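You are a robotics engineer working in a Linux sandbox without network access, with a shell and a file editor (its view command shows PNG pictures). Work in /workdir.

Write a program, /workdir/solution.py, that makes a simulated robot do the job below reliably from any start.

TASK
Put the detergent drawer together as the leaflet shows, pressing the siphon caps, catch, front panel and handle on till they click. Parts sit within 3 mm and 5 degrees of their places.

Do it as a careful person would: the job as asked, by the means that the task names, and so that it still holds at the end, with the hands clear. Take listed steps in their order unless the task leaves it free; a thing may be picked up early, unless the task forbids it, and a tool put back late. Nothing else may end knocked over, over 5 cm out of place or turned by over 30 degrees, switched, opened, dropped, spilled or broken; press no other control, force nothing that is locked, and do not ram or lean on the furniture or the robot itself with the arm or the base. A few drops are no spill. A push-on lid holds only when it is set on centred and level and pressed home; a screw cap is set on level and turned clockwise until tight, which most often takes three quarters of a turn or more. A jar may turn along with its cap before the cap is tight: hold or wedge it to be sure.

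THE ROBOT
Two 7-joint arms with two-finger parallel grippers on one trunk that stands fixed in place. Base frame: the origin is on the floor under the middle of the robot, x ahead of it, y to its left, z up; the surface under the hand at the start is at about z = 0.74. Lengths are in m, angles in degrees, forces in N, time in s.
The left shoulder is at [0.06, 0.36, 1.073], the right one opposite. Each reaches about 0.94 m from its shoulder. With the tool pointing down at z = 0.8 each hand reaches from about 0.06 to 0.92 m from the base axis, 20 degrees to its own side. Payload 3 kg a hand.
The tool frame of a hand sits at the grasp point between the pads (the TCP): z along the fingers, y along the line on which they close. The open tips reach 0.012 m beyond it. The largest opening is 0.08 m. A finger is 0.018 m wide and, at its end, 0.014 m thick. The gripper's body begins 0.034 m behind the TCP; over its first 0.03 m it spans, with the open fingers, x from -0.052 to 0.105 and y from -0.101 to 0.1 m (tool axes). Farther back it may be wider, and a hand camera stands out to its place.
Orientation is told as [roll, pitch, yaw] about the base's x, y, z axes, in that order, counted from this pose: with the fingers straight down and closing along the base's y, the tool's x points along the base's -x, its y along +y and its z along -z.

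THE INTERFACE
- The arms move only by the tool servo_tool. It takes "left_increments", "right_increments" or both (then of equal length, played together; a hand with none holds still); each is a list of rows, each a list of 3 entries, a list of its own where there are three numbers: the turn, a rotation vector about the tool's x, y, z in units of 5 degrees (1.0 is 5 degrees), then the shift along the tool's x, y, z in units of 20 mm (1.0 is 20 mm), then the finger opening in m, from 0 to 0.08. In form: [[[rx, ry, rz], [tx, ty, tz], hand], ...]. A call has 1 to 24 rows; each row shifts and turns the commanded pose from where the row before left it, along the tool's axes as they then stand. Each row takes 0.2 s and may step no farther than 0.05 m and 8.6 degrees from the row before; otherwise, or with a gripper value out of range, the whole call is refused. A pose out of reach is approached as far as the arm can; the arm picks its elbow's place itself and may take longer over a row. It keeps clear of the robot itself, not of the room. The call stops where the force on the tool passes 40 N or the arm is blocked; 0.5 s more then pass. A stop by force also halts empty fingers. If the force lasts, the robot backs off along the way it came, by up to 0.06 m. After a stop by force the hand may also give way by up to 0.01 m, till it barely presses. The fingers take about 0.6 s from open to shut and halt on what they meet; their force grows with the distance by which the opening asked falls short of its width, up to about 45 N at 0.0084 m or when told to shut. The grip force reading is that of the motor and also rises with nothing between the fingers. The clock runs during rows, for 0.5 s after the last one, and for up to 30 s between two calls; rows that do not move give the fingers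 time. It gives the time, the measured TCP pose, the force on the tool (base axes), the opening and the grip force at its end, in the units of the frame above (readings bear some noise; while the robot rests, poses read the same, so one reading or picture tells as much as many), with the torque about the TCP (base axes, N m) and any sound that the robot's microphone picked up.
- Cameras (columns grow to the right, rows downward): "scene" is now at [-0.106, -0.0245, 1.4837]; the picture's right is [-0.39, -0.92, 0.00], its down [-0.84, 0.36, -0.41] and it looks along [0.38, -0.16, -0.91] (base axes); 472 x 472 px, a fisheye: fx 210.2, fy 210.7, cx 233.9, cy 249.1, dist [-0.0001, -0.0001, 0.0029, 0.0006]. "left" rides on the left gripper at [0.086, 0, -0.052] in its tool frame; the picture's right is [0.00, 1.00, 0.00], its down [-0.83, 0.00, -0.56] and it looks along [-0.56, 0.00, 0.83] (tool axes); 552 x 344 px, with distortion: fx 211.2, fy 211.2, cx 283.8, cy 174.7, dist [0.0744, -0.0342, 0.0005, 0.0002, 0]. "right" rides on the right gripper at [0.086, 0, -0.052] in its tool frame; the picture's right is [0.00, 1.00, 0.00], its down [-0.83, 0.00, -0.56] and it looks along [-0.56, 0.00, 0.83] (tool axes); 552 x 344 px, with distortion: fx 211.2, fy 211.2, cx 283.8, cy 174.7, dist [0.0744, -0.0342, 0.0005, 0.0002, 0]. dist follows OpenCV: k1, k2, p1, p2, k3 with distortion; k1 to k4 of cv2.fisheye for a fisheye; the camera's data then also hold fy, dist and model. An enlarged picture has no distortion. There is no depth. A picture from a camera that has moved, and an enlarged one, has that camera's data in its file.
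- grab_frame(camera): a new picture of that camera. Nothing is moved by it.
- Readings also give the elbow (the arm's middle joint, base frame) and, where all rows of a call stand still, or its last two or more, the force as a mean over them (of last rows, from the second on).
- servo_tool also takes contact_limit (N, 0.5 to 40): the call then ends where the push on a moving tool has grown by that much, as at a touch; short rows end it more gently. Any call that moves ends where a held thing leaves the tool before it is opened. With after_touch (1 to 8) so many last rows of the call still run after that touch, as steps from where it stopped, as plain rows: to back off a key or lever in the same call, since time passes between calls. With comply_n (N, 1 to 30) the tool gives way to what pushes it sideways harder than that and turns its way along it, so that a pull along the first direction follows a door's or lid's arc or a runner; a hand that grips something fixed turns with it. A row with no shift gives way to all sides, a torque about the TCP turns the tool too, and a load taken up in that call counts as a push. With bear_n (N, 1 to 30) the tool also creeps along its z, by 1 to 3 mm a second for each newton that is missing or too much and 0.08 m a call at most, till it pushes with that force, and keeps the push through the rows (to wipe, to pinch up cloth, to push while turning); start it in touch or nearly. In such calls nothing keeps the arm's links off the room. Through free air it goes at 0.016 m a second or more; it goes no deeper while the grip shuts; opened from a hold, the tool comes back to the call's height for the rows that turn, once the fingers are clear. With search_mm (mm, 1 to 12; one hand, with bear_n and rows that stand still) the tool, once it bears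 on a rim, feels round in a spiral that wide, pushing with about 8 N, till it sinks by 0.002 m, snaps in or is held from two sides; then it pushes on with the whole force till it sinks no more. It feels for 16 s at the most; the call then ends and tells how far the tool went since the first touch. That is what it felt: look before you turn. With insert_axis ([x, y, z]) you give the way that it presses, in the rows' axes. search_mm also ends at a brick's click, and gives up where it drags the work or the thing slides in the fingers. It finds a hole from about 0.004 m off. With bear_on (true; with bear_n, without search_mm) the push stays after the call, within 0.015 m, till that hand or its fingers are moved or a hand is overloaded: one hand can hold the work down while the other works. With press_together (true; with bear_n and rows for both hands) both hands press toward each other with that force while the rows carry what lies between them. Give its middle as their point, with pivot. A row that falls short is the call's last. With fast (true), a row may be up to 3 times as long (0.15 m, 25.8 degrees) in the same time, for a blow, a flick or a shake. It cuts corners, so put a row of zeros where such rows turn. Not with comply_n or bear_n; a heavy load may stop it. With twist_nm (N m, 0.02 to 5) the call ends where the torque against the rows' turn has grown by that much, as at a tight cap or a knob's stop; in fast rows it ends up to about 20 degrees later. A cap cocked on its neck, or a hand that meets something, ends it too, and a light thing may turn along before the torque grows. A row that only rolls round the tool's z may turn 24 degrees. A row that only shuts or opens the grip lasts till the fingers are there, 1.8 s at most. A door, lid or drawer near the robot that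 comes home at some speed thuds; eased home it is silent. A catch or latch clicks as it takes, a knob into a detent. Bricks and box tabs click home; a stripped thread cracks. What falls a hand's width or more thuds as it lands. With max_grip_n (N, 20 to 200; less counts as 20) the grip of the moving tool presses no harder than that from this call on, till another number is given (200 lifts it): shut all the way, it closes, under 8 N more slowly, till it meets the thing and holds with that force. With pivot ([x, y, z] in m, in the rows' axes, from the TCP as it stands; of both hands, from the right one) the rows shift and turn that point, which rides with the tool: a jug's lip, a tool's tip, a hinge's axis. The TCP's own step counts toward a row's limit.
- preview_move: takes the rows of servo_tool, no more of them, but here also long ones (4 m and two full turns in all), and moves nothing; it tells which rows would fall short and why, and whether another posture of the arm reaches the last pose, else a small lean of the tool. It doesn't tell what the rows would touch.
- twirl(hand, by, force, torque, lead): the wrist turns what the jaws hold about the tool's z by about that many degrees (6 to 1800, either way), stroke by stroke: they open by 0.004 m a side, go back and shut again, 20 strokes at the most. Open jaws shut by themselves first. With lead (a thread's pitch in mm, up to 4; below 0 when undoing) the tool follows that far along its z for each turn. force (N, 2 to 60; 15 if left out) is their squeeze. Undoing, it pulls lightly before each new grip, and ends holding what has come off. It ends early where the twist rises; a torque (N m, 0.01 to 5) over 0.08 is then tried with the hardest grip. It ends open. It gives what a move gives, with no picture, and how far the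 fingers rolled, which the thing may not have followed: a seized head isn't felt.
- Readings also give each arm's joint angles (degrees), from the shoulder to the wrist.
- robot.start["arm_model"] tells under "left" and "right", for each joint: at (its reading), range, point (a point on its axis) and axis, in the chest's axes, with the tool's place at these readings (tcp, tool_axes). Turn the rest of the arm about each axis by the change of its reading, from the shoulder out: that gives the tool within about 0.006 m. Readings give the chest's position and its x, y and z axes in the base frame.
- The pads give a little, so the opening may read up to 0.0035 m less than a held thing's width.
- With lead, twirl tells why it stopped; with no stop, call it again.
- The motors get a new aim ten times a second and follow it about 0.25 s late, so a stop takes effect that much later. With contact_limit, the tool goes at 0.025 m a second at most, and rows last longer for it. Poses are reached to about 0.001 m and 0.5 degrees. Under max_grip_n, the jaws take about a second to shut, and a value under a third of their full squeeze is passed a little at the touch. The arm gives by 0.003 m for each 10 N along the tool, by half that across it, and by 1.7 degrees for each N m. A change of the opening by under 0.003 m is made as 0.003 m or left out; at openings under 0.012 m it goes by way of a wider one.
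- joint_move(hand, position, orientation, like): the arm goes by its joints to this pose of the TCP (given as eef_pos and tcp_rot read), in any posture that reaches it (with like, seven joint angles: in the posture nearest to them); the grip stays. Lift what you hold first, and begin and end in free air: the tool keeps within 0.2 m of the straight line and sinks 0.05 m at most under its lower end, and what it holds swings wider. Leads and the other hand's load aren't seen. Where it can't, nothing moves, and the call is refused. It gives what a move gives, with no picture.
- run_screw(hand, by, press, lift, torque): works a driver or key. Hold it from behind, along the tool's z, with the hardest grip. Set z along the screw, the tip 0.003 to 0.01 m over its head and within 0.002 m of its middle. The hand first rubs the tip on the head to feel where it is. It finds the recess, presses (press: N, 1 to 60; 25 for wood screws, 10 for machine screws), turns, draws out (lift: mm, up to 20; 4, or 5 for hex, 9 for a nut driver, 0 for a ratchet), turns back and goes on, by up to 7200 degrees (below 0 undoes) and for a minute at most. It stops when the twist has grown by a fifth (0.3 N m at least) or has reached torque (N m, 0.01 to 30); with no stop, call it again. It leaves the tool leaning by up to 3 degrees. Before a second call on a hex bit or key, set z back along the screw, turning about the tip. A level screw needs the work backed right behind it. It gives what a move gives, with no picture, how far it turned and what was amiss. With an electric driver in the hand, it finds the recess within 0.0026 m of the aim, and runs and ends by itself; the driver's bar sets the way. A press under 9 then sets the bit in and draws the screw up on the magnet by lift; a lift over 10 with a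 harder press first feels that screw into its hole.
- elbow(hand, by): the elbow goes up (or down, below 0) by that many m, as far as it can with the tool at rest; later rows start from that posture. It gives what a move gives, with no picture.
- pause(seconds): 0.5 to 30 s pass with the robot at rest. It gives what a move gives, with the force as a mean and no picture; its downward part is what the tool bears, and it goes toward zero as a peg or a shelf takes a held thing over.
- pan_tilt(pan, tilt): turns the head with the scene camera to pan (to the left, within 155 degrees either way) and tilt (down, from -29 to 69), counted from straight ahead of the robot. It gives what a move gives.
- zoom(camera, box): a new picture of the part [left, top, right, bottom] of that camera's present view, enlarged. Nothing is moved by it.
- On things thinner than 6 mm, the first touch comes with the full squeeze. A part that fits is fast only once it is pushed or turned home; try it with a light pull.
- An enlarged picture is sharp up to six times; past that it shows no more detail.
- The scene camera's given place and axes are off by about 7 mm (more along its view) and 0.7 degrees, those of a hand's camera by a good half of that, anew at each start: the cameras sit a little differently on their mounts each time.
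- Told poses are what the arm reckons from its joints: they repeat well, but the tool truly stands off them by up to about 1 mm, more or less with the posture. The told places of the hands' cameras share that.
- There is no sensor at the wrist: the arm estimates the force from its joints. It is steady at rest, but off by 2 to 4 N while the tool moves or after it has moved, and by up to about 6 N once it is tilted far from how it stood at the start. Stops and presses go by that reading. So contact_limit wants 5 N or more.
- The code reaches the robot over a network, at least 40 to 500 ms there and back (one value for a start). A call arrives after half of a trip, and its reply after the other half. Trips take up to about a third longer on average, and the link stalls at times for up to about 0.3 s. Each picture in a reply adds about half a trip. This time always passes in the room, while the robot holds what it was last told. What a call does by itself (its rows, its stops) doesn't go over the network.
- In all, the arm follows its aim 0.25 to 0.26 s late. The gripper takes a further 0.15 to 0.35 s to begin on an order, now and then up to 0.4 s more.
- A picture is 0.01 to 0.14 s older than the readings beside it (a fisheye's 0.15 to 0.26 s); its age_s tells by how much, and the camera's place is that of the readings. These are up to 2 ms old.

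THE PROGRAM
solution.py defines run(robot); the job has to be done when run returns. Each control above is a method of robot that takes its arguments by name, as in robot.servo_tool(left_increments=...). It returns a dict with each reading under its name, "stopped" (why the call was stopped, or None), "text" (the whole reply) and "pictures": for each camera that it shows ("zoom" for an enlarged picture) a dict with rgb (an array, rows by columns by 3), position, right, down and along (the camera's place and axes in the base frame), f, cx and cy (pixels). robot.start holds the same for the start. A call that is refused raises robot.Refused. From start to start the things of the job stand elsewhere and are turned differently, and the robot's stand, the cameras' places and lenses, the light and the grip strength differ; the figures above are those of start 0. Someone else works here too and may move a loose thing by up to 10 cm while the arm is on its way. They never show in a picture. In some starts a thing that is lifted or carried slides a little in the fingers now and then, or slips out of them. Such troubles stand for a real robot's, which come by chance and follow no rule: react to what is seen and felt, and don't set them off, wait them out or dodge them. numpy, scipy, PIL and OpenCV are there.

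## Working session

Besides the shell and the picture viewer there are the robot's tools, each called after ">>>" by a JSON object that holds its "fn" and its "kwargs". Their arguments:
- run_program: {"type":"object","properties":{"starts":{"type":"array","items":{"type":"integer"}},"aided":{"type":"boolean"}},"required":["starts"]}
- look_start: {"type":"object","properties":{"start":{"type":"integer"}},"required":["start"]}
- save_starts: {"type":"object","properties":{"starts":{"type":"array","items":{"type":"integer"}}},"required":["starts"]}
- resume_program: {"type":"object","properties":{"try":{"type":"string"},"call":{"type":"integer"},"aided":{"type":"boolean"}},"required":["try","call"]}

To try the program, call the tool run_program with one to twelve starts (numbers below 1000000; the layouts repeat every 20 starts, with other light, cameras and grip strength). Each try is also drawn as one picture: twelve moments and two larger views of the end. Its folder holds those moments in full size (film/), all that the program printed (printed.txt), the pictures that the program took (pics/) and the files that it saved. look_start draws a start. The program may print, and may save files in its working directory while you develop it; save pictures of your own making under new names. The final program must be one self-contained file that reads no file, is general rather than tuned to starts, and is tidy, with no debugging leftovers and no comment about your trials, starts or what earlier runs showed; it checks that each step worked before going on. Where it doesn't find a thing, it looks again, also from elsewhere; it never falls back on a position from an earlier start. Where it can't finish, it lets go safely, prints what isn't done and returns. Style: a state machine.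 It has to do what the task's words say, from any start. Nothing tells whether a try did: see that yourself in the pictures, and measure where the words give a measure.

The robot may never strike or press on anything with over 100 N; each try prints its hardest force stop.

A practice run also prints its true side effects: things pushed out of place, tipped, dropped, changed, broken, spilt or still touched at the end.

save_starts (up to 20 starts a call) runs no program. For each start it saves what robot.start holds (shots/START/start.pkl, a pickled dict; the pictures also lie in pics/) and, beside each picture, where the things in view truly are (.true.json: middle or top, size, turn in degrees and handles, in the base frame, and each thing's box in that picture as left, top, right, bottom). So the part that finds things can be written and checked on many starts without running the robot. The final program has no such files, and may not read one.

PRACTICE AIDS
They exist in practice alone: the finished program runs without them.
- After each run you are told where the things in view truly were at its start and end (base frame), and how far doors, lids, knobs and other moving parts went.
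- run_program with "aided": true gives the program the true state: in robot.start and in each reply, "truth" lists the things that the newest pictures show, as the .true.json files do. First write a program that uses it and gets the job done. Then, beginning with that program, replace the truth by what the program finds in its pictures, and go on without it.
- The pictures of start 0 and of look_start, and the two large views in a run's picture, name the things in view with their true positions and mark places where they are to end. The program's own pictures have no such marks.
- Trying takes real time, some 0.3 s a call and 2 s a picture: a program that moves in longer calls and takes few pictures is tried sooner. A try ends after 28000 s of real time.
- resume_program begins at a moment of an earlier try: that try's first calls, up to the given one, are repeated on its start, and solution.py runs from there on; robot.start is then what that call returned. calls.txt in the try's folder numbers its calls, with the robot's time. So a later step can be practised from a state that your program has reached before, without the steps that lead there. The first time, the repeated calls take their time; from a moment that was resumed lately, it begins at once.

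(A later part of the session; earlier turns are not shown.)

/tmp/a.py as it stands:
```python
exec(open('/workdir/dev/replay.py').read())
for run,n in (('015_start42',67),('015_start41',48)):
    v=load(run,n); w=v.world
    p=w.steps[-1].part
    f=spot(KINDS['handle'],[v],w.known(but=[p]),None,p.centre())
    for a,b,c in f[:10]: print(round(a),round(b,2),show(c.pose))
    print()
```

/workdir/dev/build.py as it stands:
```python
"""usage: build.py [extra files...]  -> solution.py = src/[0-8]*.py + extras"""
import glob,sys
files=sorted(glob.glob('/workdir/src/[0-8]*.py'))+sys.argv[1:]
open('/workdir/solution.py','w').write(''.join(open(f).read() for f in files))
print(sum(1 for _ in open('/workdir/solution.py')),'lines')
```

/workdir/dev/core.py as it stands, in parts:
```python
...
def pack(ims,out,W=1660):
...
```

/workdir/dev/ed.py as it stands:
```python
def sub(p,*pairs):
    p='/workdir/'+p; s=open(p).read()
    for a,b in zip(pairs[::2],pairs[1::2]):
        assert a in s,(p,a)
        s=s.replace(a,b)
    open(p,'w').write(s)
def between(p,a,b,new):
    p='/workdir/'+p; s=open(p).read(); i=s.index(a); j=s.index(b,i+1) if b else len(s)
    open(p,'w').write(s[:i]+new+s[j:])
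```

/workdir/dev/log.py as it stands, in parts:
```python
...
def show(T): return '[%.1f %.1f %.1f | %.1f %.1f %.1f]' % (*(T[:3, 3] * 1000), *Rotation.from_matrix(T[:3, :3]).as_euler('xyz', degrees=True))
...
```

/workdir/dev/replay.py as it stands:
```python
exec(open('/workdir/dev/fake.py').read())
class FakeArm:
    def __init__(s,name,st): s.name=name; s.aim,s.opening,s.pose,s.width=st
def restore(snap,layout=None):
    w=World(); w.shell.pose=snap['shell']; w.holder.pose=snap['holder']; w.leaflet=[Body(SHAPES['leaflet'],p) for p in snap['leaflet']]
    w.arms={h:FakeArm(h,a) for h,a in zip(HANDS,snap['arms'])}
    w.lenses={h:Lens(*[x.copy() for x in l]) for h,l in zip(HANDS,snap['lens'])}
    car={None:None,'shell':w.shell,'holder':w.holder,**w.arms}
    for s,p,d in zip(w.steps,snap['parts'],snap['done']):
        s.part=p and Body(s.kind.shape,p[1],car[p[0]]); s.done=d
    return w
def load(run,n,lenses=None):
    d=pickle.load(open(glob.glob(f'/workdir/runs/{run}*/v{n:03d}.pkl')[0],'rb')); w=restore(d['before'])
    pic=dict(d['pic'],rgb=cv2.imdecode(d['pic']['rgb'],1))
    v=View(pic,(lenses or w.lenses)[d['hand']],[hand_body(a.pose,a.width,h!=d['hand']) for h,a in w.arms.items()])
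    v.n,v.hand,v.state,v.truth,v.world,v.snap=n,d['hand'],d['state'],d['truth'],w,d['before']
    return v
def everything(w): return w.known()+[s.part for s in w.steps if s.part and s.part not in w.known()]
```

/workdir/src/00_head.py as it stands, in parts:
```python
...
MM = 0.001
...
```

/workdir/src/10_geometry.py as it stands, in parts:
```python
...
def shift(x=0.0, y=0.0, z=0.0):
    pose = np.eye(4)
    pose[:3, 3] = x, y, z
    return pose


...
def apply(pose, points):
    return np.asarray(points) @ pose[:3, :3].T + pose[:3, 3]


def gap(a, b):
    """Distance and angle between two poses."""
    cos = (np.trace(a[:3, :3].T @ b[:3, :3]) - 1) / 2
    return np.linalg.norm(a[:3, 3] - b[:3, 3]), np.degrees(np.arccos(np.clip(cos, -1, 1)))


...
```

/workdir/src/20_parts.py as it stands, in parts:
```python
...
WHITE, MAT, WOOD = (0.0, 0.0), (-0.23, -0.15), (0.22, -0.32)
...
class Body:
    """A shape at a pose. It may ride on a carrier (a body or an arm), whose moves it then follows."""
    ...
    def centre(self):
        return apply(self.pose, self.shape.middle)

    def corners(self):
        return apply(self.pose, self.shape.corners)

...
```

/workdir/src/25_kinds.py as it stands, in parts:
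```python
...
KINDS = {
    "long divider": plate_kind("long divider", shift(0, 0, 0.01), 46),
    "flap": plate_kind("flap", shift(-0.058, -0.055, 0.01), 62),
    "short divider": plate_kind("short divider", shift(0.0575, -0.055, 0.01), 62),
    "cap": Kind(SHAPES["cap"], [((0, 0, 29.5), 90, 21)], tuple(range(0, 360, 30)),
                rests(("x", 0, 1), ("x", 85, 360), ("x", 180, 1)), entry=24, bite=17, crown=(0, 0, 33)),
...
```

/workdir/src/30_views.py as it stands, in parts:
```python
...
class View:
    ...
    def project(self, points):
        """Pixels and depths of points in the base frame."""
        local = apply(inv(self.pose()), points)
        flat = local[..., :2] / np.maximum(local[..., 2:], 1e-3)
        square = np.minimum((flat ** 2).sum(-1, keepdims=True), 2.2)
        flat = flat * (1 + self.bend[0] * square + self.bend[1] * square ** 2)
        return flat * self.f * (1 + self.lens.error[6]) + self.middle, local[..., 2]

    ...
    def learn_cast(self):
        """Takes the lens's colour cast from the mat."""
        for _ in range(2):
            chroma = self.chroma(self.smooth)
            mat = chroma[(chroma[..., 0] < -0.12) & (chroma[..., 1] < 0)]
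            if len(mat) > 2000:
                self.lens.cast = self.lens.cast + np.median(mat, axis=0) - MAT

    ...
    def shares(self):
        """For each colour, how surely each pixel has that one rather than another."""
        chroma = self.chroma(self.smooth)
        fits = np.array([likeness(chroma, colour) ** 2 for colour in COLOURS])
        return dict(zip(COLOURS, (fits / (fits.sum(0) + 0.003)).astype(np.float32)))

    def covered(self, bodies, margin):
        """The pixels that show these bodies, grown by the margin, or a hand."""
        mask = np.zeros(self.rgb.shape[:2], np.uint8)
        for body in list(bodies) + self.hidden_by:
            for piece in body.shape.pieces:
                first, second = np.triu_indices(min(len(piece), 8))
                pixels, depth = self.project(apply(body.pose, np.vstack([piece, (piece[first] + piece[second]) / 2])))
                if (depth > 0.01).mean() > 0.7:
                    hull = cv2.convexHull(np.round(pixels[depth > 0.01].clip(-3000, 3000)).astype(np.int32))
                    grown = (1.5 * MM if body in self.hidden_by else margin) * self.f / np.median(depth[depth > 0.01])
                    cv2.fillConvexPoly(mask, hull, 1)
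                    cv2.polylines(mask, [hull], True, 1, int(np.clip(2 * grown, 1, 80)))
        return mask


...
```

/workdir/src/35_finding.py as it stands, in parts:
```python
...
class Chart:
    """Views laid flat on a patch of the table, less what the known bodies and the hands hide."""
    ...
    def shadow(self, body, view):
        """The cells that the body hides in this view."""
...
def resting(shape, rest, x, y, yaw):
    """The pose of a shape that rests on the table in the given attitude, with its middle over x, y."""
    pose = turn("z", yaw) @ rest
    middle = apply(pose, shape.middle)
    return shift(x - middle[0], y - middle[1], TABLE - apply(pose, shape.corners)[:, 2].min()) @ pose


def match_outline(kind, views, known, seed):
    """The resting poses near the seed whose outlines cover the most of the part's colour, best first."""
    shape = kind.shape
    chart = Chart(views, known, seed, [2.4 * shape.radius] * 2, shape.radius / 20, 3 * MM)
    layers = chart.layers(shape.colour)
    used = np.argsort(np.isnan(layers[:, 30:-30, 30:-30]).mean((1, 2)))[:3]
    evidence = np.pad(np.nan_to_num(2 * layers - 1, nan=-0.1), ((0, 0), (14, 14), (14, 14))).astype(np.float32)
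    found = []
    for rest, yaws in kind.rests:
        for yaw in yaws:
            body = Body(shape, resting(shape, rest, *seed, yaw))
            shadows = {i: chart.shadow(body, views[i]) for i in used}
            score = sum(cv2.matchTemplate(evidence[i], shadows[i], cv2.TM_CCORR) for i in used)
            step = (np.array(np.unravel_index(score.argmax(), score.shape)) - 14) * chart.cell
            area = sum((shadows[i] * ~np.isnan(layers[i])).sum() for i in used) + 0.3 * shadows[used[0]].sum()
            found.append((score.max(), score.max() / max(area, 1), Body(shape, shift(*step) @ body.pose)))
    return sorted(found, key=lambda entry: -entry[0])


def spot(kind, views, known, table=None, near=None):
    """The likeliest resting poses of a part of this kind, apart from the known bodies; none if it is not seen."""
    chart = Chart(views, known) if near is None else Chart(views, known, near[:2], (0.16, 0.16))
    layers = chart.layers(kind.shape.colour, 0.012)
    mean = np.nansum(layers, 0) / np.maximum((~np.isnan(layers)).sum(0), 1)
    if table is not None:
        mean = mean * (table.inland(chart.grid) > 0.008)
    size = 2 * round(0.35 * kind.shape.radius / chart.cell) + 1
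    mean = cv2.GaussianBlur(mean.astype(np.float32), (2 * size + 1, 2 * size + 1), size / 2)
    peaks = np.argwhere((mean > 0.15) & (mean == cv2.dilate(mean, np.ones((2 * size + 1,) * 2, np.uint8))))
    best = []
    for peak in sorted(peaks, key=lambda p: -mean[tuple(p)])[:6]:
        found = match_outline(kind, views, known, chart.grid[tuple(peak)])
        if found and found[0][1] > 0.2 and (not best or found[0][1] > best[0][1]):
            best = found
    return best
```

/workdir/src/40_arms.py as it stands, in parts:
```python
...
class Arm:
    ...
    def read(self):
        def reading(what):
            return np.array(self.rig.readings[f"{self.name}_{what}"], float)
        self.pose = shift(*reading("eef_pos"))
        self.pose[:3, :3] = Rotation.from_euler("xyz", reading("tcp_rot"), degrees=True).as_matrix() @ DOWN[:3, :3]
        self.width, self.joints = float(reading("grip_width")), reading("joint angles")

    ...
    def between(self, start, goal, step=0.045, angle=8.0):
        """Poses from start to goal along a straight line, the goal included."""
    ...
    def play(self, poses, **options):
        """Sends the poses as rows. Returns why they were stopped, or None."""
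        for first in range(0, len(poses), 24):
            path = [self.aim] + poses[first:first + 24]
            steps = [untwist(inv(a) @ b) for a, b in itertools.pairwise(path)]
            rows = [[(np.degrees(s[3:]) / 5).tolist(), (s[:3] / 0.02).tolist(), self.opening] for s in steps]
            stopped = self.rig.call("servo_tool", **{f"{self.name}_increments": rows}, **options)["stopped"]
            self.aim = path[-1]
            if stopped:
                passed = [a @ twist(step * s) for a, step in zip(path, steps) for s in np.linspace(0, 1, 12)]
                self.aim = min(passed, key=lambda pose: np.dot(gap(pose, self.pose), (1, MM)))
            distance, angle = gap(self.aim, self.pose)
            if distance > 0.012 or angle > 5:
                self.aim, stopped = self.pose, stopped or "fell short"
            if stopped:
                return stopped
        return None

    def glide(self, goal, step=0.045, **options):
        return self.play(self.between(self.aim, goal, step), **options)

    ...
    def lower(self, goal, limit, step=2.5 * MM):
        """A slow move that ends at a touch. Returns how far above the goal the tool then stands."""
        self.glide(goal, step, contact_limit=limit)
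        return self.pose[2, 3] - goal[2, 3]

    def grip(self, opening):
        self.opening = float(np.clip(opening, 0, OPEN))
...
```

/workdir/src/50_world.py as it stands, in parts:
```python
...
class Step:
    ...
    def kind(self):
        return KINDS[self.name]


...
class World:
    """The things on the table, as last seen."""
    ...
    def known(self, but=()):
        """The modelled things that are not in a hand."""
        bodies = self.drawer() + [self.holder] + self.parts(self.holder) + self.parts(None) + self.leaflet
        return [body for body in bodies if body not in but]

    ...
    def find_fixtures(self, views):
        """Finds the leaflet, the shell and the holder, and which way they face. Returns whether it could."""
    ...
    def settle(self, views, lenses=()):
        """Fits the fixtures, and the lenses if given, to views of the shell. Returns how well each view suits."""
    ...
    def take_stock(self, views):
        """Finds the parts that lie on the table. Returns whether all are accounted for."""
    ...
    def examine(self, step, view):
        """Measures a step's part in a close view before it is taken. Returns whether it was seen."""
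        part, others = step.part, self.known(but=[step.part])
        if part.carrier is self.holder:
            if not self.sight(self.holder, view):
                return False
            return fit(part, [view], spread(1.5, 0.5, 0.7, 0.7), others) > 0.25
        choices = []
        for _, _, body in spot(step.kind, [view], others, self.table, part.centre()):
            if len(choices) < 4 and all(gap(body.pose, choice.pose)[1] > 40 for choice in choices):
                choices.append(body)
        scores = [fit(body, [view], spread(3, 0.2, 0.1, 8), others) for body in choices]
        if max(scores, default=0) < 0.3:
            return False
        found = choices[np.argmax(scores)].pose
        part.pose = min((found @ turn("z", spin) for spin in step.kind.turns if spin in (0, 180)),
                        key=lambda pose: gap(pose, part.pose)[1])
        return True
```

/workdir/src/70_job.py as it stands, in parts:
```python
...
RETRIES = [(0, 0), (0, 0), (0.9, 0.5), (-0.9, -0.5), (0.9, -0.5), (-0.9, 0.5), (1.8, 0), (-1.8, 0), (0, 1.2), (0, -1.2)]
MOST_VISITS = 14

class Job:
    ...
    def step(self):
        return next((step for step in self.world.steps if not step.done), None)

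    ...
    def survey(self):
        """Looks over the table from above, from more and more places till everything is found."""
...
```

```bash
cd /workdir && cat dev/t_world.py dev/fake.py; python3 - <<'E'
exec(open('/workdir/dev/ed.py').read())
between('src/35_finding.py','def match_outline(','def spot(','''def match_outline(kind, views, known, seed):
    """The resting poses near the seed whose outlines cover the most of the part's colour, best first.
    Each comes with a measure of how well the colour fills its outline and ends there."""
    shape = kind.shape
    chart = Chart(views, known, seed, [2.4 * shape.radius] * 2, shape.radius / 20, 3 * MM)
    layers = chart.layers(shape.colour)
    used = np.argsort(np.isnan(layers[:, 30:-30, 30:-30]).mean((1, 2)))[:3]
    evidence = np.pad(np.nan_to_num(2 * layers - 1, nan=-0.1), ((0, 0), (14, 14), (14, 14))).astype(np.float32)
    found = []
    for rest, yaws in kind.rests:
        for yaw in yaws:
            body = Body(shape, resting(shape, rest, *seed, yaw))
            shadows = {i: chart.shadow(body, views[i]) for i in used}
            score = sum(cv2.matchTemplate(evidence[i], shadows[i], cv2.TM_CCORR) for i in used)
            row, column = np.unravel_index(score.argmax(), score.shape)
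            area = sum((shadows[i] * ~np.isnan(layers[i])).sum() for i in used) + 0.3 * shadows[used[0]].sum()
            beyond = [cv2.dilate(shadows[i], np.ones((15, 15))) > cv2.dilate(shadows[i], np.ones((7, 7))) for i in used]
            spill = np.concatenate([evidence[i, row:, column:][:len(ring), :len(ring)][ring] for i, ring in zip(used, beyond)])
            body.pose = shift(*(np.array([row, column]) - 14) * chart.cell) @ body.pose
            found.append((score.max(), score.max() / max(area, 1) - 2 * np.maximum(spill, 0).sum() / max(len(spill), 1), body))
    return sorted(found, key=lambda entry: -entry[0])


''')
sub('src/50_world.py','''        choices = []
        for _, _, body in spot(step.kind, [view], others, self.table, part.centre()):
            if len(choices) < 4 and all(gap(body.pose, choice.pose)[1] > 40 for choice in choices):
                choices.append(body)
''','''        choices = []
        for _, _, body in spot(step.kind, [view], others, self.table, part.centre()):
            if len(choices) < 4 and all(gap(body.pose, choice.pose)[1] > 40 for choice in choices):
                choices.append(body)
        choices.append(Body(part.shape, part.pose))
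''')
sub('src/40_arms.py','''            if distance > 0.012 or angle > 5:
''','''            if (distance > 0.012 or angle > 5) and (stopped or not options):
''','''        self.glide(goal, step, contact_limit=limit)
''','''        self.glide(goal, step, contact_limit=limit)
        if gap(self.aim, self.pose)[0] > 5 * MM:
            self.glide(self.pose)
''')
E
python3 /tmp/a.py | head -5; (time python3 dev/t_world.py) 2>&1 | tail -32
```

```text
exec(open('/workdir/dev/fake.py').read())
os.makedirs('/workdir/dev/worlds',exist_ok=True)
for n in (map(int,sys.argv[1:]) if len(sys.argv)>1 else range(20)):
    views,tr=survey(n); t0=time.time()
    for v in views[:2]: v.learn_cast()
    def err(b,name,per=180):
        if b is None: return 'NO '+name
        c=b.centre(); ts=[t for t in tr if t['name']==name]
        if not ts: return name[:4]+' ?'
        t=min(ts,key=lambda t:np.hypot(*(c[:2]-t['centre'][:2])))
        tilt=np.degrees(np.arccos(np.clip(b.pose[2,2],-1,1)))
        yaw=(heading(b.pose)-t['yaw']+per/2)%per-per/2
        if name=='cap': yaw=(yaw+90+180)%360-180 if tilt>5 else 0
        bad=np.hypot(*(c[:2]-t['centre'][:2]))>0.006 or abs(tilt-t['tilt'])>10 or abs(yaw)>20
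        return '%s%s %d,%d/%d'%('!!' if bad else '',name[:4],*np.round((c[:2]-t['centre'][:2])*1000),yaw)
    w=World(); ok=w.find_fixtures(views); t1=time.time()
    sc=w.settle(views,[v.lens for v in views[:2]]); t2=time.time()
    ok2=w.take_stock(views)
    print(n,ok,ok2,np.array(sc),err(w.shell,'shell',360),err(w.holder,'holder',360),'|'.join(err(s.part,s.name,360 if s.name in('handle','cap') else 180) for s in w.steps if s.kind.stand is None),len(w.table.clutter),'%.0f %.0f %.0f'%(t1-t0,t2-t1,time.time()-t2),flush=True)
    w.table.chart.views=w.table.chart.masks=None
    pickle.dump(dict(shell=w.shell.pose,holder=w.holder.pose,leaflet=[b.pose for b in w.leaflet],parts=[s.part and s.part.pose for s in w.steps],table=w.table),open(f'/workdir/dev/worlds/{n}.pkl','wb'))
exec(open('/workdir/dev/core.py').read())
class FakeRobot:
    class Refused(Exception): pass
    def __init__(s,n): s.start=pickle.load(open(f'/workdir/shots/{n}/start.pkl','rb'))
def truth(n):
    out={}
    for c in('scene','left','right'):
        for t in json.load(open(f'/workdir/shots/{n}/pics/000_{c}.true.json'))['things']:
            out[(t['name'],tuple(t['centre']))]=t
    return list(out.values())
NAMES={'drawer shell':'shell','liquid flap':'flap','softener insert':'insert','siphon cap':'cap','stop catch':'catch','front panel':'panel','pull handle':'handle','slotted holder':'holder'}
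def survey(n):
    d=pickle.load(open(glob.glob(f'/workdir/runs/0[01][09]_start{20+n}/survey.pkl')[0],'rb'))
    L={h:Lens() for h in HANDS}
    views=[View(p,L[h],[hand_body(*x,whole=g!=h) for x,g in zip(hands,HANDS)]) for h,p,hands,_ in d]
    tr={}
    for o in d:
        for t in o[3]: tr[(t['name'],tuple(t['centre']))]=dict(t,name=NAMES.get(t['name'],t['name']))
    return views,list(tr.values())
608 0.41 [859.6 -211.5 768.0 | 180.00 0.00 135.00]
591 0.48 [864.6 -221.6 768.0 | 180.00 0.00 150.00]
568 0.33 [857.1 -201.5 768.0 | -180.00 0.00 120.00]
562 0.42 [857.6 -228.7 754.5 | -90.00 0.00 -30.00]
560 0.45 [864.6 -206.5 768.0 | 180.00 0.00 -30.00]
0 True False [0.35 0.43 0.31 0.38] shel 0,1/0 hold 0,1/0 cap 0,1/-4|cap -1,1/0|inse -1,3/-5|catc -2,0/0|NO handle 0 3 1 1
1 True True [0.34 0.35 0.36 0.36] shel 0,-1/0 hold -1,-1/0 cap 0,-1/0|cap 0,-2/0|inse 1,-1/3|catc 1,-1/-4|hand 0,-1/-5 0 3 1 1
2 True True [0.32 0.37 0.38 0.34] shel 0,0/0 hold -2,0/0 cap 0,0/7|cap 0,-1/0|inse -2,-1/-4|catc 1,0/4|hand 1,1/2 1 3 1 2
3 True True [0.38 0.39 0.37 0.34] shel -1,3/0 hold 0,4/0 cap -2,4/-6|cap -2,4/5|inse -3,3/2|catc -2,4/7|hand -2,5/7 0 3 1 2
4 True True [0.42 0.42 0.39 0.39] shel 0,-2/0 hold 0,-2/0 cap 0,-2/4|cap 1,-3/0|inse 1,0/2|catc 0,-4/-3|!!hand 1,-8/1 0 3 1 1
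5 True True [0.31 0.38 0.33 0.42] shel 1,1/0 hold 1,1/0 cap -1,1/3|cap 0,2/0|inse 0,0/-8|catc 0,2/0|!!hand 0,-8/-1 0 3 1 2
6 True True [0.38 0.37 0.38 0.31] shel 0,-2/0 hold -1,-2/0 cap 1,-3/6|cap 0,-2/0|inse -1,-3/-7|catc 2,-2/8|hand -1,-5/-5 0 3 1 1
7 True True [0.41 0.35 0.36 0.34] shel 0,4/0 hold -1,5/0 cap -1,2/-5|cap 0,3/0|inse -3,3/-5|catc 0,3/4|hand -1,1/6 0 3 1 2
8 True True [0.34 0.39 0.43 0.41] shel 0,0/0 hold -3,0/0 cap -2,-2/1|cap -1,-2/0|inse -1,-3/-1|catc 0,-2/-2|hand 1,0/7 0 3 1 1
9 True True [0.36 0.38 0.33 0.32] shel 0,-1/0 hold -1,-1/0 cap -1,-1/3|cap 0,-2/-7|inse -1,0/3|catc 0,-1/8|hand 2,-2/-4 0 3 1 1
10 True True [0.38 0.32 0.36 0.32] shel -2,-2/0 hold -3,-2/0 cap -1,-2/5|cap -2,-3/0|inse -1,-2/6|catc 0,-2/3|hand 1,-3/-2 0 3 1 2
11 True True [0.38 0.31 0.35 0.3 ] shel 2,1/0 hold 2,0/0 cap 0,0/0|cap 1,1/0|inse 0,1/6|catc 0,2/-6|!!hand 3,-1/-177 0 3 1 1
12 True True [0.32 0.34 0.33 0.38] shel 1,-1/0 hold 2,-2/0 cap 0,-1/-5|cap 0,-1/1|inse 1,-2/2|catc 1,-1/-4|!!hand 1,-6/9 0 3 1 2
13 True True [0.42 0.38 0.36 0.33] shel 2,-2/0 hold 1,-1/0 cap 2,0/0|cap 3,0/0|inse -1,-1/3|catc 3,0/2|hand 2,1/-2 0 3 1 2
14 True True [0.38 0.37 0.29 0.4 ] shel 1,-1/0 hold 1,0/0 cap 0,-1/8|cap 0,-1/0|inse 1,-1/6|catc -1,0/-6|hand 1,1/-3 0 3 1 1
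15 True True [0.38 0.41 0.37 0.38] shel 0,2/0 hold -1,2/0 cap 0,1/0|cap 0,1/0|inse 0,3/-5|!!catc 1,3/6|hand 0,3/1 1 3 1 3
16 True True [0.33 0.37 0.39 0.34] shel 1,1/0 hold 1,0/0 cap 1,1/4|cap 1,1/0|inse 3,1/-7|!!catc 1,2/-8|hand 3,-1/-2 0 3 1 1
17 True True [0.4  0.36 0.38 0.32] shel 0,0/0 hold -2,0/0 cap 0,1/0|cap 1,0/0|inse 1,1/7|catc 1,0/-7|hand 2,2/3 0 3 1 2
18 True True [0.31 0.41 0.37 0.35] shel 2,2/0 hold 0,2/0 cap 2,2/6|cap 1,0/0|inse 1,3/-3|catc 1,1/-4|hand 0,2/-2 0 3 1 1
19 True True [0.45 0.46 0.31 0.36] shel -1,1/0 !!hold -11,4/0 cap -1,1/0|cap -1,1/-1|inse 1,1/5|catc -2,1/-1|hand -4,-2/-2 0 3 1 1

real	1m50.271s
user	2m16.605s
sys	0m0.076s
```

```bash
cd /workdir && cat > /tmp/a.py <<'E'
exec(open('/workdir/dev/replay.py').read())
v=load('015_start42',67); w=v.world
p=w.steps[-1].part
m=v.covered(w.known(but=[p]),3*MM)
print(show(w.leaflet[0].pose), v.project(w.leaflet[0].corners()), [t for t in v.truth if 'leaf' in t['name']])
ims=[(v.rgb*np.where(m,0.5,1)[...,None]).astype(np.uint8)]
views,tr=survey(0)
for v in views[:2]: v.learn_cast()
w=World(); w.find_fixtures(views); w.settle(views,[v.lens for v in views[:2]]); w.take_stock(views)
print([t for t in tr if t['name']=='handle'])
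for v in views:
    m=v.covered(w.known(),6*MM); ims.append((v.rgb*np.where(m,0.6,1)[...,None]).astype(np.uint8))
c=[t for t in tr if t['name']=='handle'][0]['centre']
for a,b,c in match_outline(KINDS['handle'],views,w.known(),np.array(c[:2]))[:4]: print(a,b,show(c.pose))
ims.append(cv2.cvtColor((views[1].shares[WHITE]*255).astype(np.uint8),cv2.COLOR_GRAY2RGB))
pack(ims,'/tmp/o.png')
E
python3 /tmp/a.py
```

```text
[832.0 -24.0 740.0 | 0.00 0.00 -2.00] (array([[   461.62,    204.14],
       [ 79447.09, -56668.87],
       [  8092.48,   7018.71],
       [102382.03, -13479.96],
       [   562.51,    271.61],
       [  2787.85,   -682.62]]), array([ 0.19, -0.01,  0.01, -0.19,  0.25,  0.05])) [{'name': 'leaflet', 'centre': [0.931, -0.028, 0.873], 'size': [0.42, 0.193, 0.265], 'yaw': -92.0, 'tilt': 0, 'foot_top_z': [0.74, 1.005]}]
[{'name': 'handle', 'centre': [0.78, -0.409, 0.754], 'size': [0.092, 0.029, 0.028], 'yaw': -4.0, 'tilt': 0, 'foot_top_z': [0.74, 0.768]}]
125.554886 0.14443217 [782.5 -411.5 768.0 | 180.00 0.00 180.00]
92.94308 0.11022661 [780.0 -411.5 740.0 | 0.00 0.00 0.00]
79.522804 0.08384059 [785.0 -428.0 754.5 | -90.00 0.00 0.00]
70.0583 0.09496854 [782.5 -411.5 768.0 | 180.00 0.00 165.00]
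```

View /tmp/o.png

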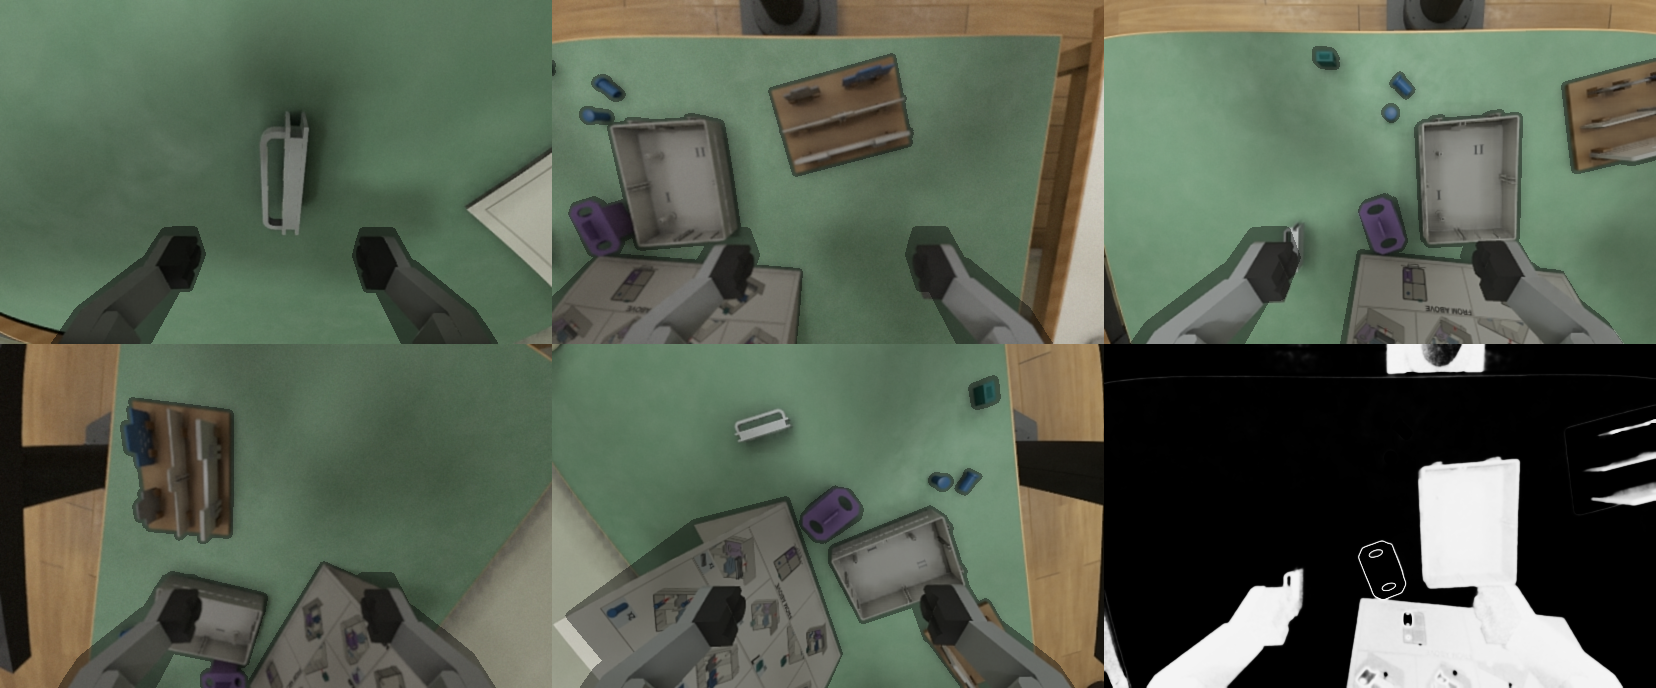

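```bash
cd /workdir && python3 - <<'E'
exec(open('/workdir/dev/ed.py').read())
between('src/35_finding.py','def match_outline(','def spot(','''def match_outline(kind, views, known, seed):
    """The resting poses near the seed whose outlines cover the most of the part's colour, best first.
    Each comes with a measure of how well the colour fills its outline and ends there."""
    shape = kind.shape
    chart = Chart(views, known, seed, [2.4 * shape.radius] * 2, shape.radius / 24, 3 * MM)
    layers = chart.layers(shape.colour)
    used = np.argsort(np.isnan(layers[:, 36:-36, 36:-36]).mean((1, 2)))[:3]
    evidence = np.pad(np.nan_to_num(2 * layers - 1, nan=-0.1), ((0, 0), (16, 16), (16, 16))).astype(np.float32)

    def place(rest, yaw):
        body = Body(shape, resting(shape, rest, *seed, yaw))
        shadows = {i: chart.shadow(body, views[i]) for i in used}
        score = sum(cv2.matchTemplate(evidence[i], shadows[i], cv2.TM_CCORR) for i in used)
        row, column = np.unravel_index(score.argmax(), score.shape)
        area = sum((shadows[i] * ~np.isnan(layers[i])).sum() for i in used) + 0.3 * shadows[used[0]].sum()
        beyond = [cv2.dilate(shadows[i], np.ones((17, 17))) > cv2.dilate(shadows[i], np.ones((9, 9))) for i in used]
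        spill = np.concatenate([evidence[i, row:, column:][:len(ring), :len(ring)][ring] for i, ring in zip(used, beyond)])
        body.pose = shift(*(np.array([row, column]) - 16) * chart.cell) @ body.pose
        return score.max(), score.max() / max(area, 1) - 2 * np.maximum(spill, 0).sum() / max(len(spill), 1), body

    rough = sorted(((place(rest, yaw)[0], rest, yaw) for rest, yaws in kind.rests for yaw in yaws), key=lambda entry: -entry[0])
    return sorted((place(rest, yaw + by) for _, rest, yaw in rough[:12] for by in (-5, 0, 5)), key=lambda entry: -entry[0])


''')
between('src/30_views.py','''                first, second = np.triu_indices''','''        return mask
''','''                first, second = np.triu_indices(min(len(piece), 8), 1)
                along = np.linspace(0, 1, 3 + int(body.shape.radius / 0.03))[:, None, None]
                points = np.vstack([piece, *(piece[first] * along + piece[second] * (1 - along))])
                pixels, depth = self.project(apply(body.pose, points))
                ahead = (depth > 0.01) & (np.abs(pixels - self.middle) < 8 * self.f).all(1)
                if ahead.sum() > 2:
                    hull = cv2.convexHull(np.round(pixels[ahead]).astype(np.int32))
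                    grown = (1.5 * MM if body in self.hidden_by else margin) * self.f / np.median(depth[ahead])
                    cv2.fillConvexPoly(mask, hull, 1)
                    cv2.polylines(mask, [hull], True, 1, int(np.clip(2 * grown, 1, 80)))
''')
sub('src/70_job.py','MOST_VISITS = 14','MOST_VISITS = 9')
E
python3 /tmp/a.py | tail -4; (time python3 dev/t_world.py) 2>&1 | cut -d']' -f2 | tail -24
```

```text
-263.7263 -1.2031308 [784.2 -413.2 768.0 | 180.00 0.00 170.00]
-266.5 -1.3378513 [782.1 -413.2 768.0 | 180.00 0.00 175.00]
-276.10004 -1.0652007 [784.2 -413.2 768.0 | 180.00 0.00 180.00]
-286.09003 -1.0808085 [785.1 -425.0 754.5 | -90.00 0.00 -5.00]
 shel 0,1/0 hold 0,1/0 cap -1,1/0|cap -1,0/0|inse 0,2/0|catc -1,0/0|!!hand 4,-3/179 0 3 1 3
 shel 0,-1/0 hold -1,-1/0 cap 0,-1/0|cap 1,-2/0|inse 1,-1/-2|catc 1,-1/1|hand 1,-2/0 0 3 1 3
 shel 0,0/0 hold -2,0/0 cap 0,0/2|cap 0,-2/0|inse -1,0/1|catc 1,0/-1|hand 1,0/2 1 3 1 4
 shel -1,3/0 hold 0,4/0 cap -2,4/-1|cap -3,4/0|inse -2,4/2|catc -2,4/2|hand -2,2/2 0 3 1 4
 shel 0,-2/0 hold 0,-2/0 cap 0,-3/0|cap 1,-3/0|inse 0,-1/-3|catc 0,-3/2|hand -1,-3/1 0 4 1 2
 shel 1,1/0 hold 1,1/0 cap 0,1/-2|cap -1,2/0|inse 0,1/-3|catc 0,2/0|!!hand 0,-6/-1 0 3 1 3
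 shel 0,-2/0 hold -1,-2/0 cap 1,-3/1|cap 0,-2/0|inse 0,-2/-2|catc 2,-2/3|hand 2,-3/0 0 3 1 3
 shel 0,4/0 hold -1,5/0 cap -1,3/0|cap 0,3/0|inse -1,4/0|catc 0,3/-1|hand -1,3/1 0 3 1 4
 shel 0,0/0 hold -3,0/0 cap -1,-2/1|cap -2,-2/0|inse -2,-2/-1|catc 0,-2/3|hand 1,0/2 0 4 1 3
 shel 0,-1/0 hold -1,-1/0 cap -1,-1/-2|cap 0,-2/-2|inse -2,-1/-2|catc 0,-1/3|!!hand 3,-6/-179 0 4 1 2
 shel -2,-2/0 hold -3,-2/0 cap -1,-3/0|cap -1,-3/0|inse -2,-2/1|catc 0,-3/-7|hand 0,-2/-2 0 3 1 4
 shel 2,1/0 hold 2,0/0 cap 0,0/0|cap 0,1/0|inse 1,0/1|catc 1,2/-1|!!hand 3,-2/-177 0 4 1 2
 shel 1,-1/0 hold 2,-2/0 cap 1,-1/0|cap 0,-1/1|inse 2,-1/2|catc 1,-1/1|hand 1,-5/0 0 3 1 4
 shel 2,-2/0 hold 1,-1/0 cap 3,-1/0|cap 3,1/0|inse 1,-2/-2|catc 2,-1/-3|hand 2,0/-2 0 3 1 3
 shel 1,-1/0 hold 1,0/0 cap 0,-1/3|cap -1,-1/0|inse -1,0/1|catc -1,0/-1|hand 0,-1/1 0 3 1 2
 shel 0,2/0 hold -1,2/0 cap 0,1/0|cap 0,1/0|inse 1,1/0|!!catc 1,3/1|hand 1,3/1 1 3 1 5
 shel 1,1/0 hold 1,0/0 cap 1,1/-1|cap 1,2/0|inse 2,2/-2|!!catc 1,-1/-3|hand 2,0/-2 0 4 1 2
 shel 0,0/0 hold -2,0/0 cap 0,1/0|cap 0,0/0|inse 0,1/2|catc 0,1/-2|hand 2,1/-2 0 3 1 3
 shel 2,2/0 hold 0,2/0 cap 1,2/1|cap 1,0/0|inse 2,4/-3|catc 1,1/1|hand 2,1/-2 0 3 1 2
 shel -1,1/0 !!hold -11,4/0 cap -1,1/0|cap -1,1/-1|inse -1,0/0|catc -2,1/-1|hand -3,-1/-2 0 3 1 2

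real	2m22.872s
user	2m50.332s
sys	0m0.095s
```

```bash
cd /workdir && python3 dev/build.py dev/log.py
```

```text
1812 lines
```

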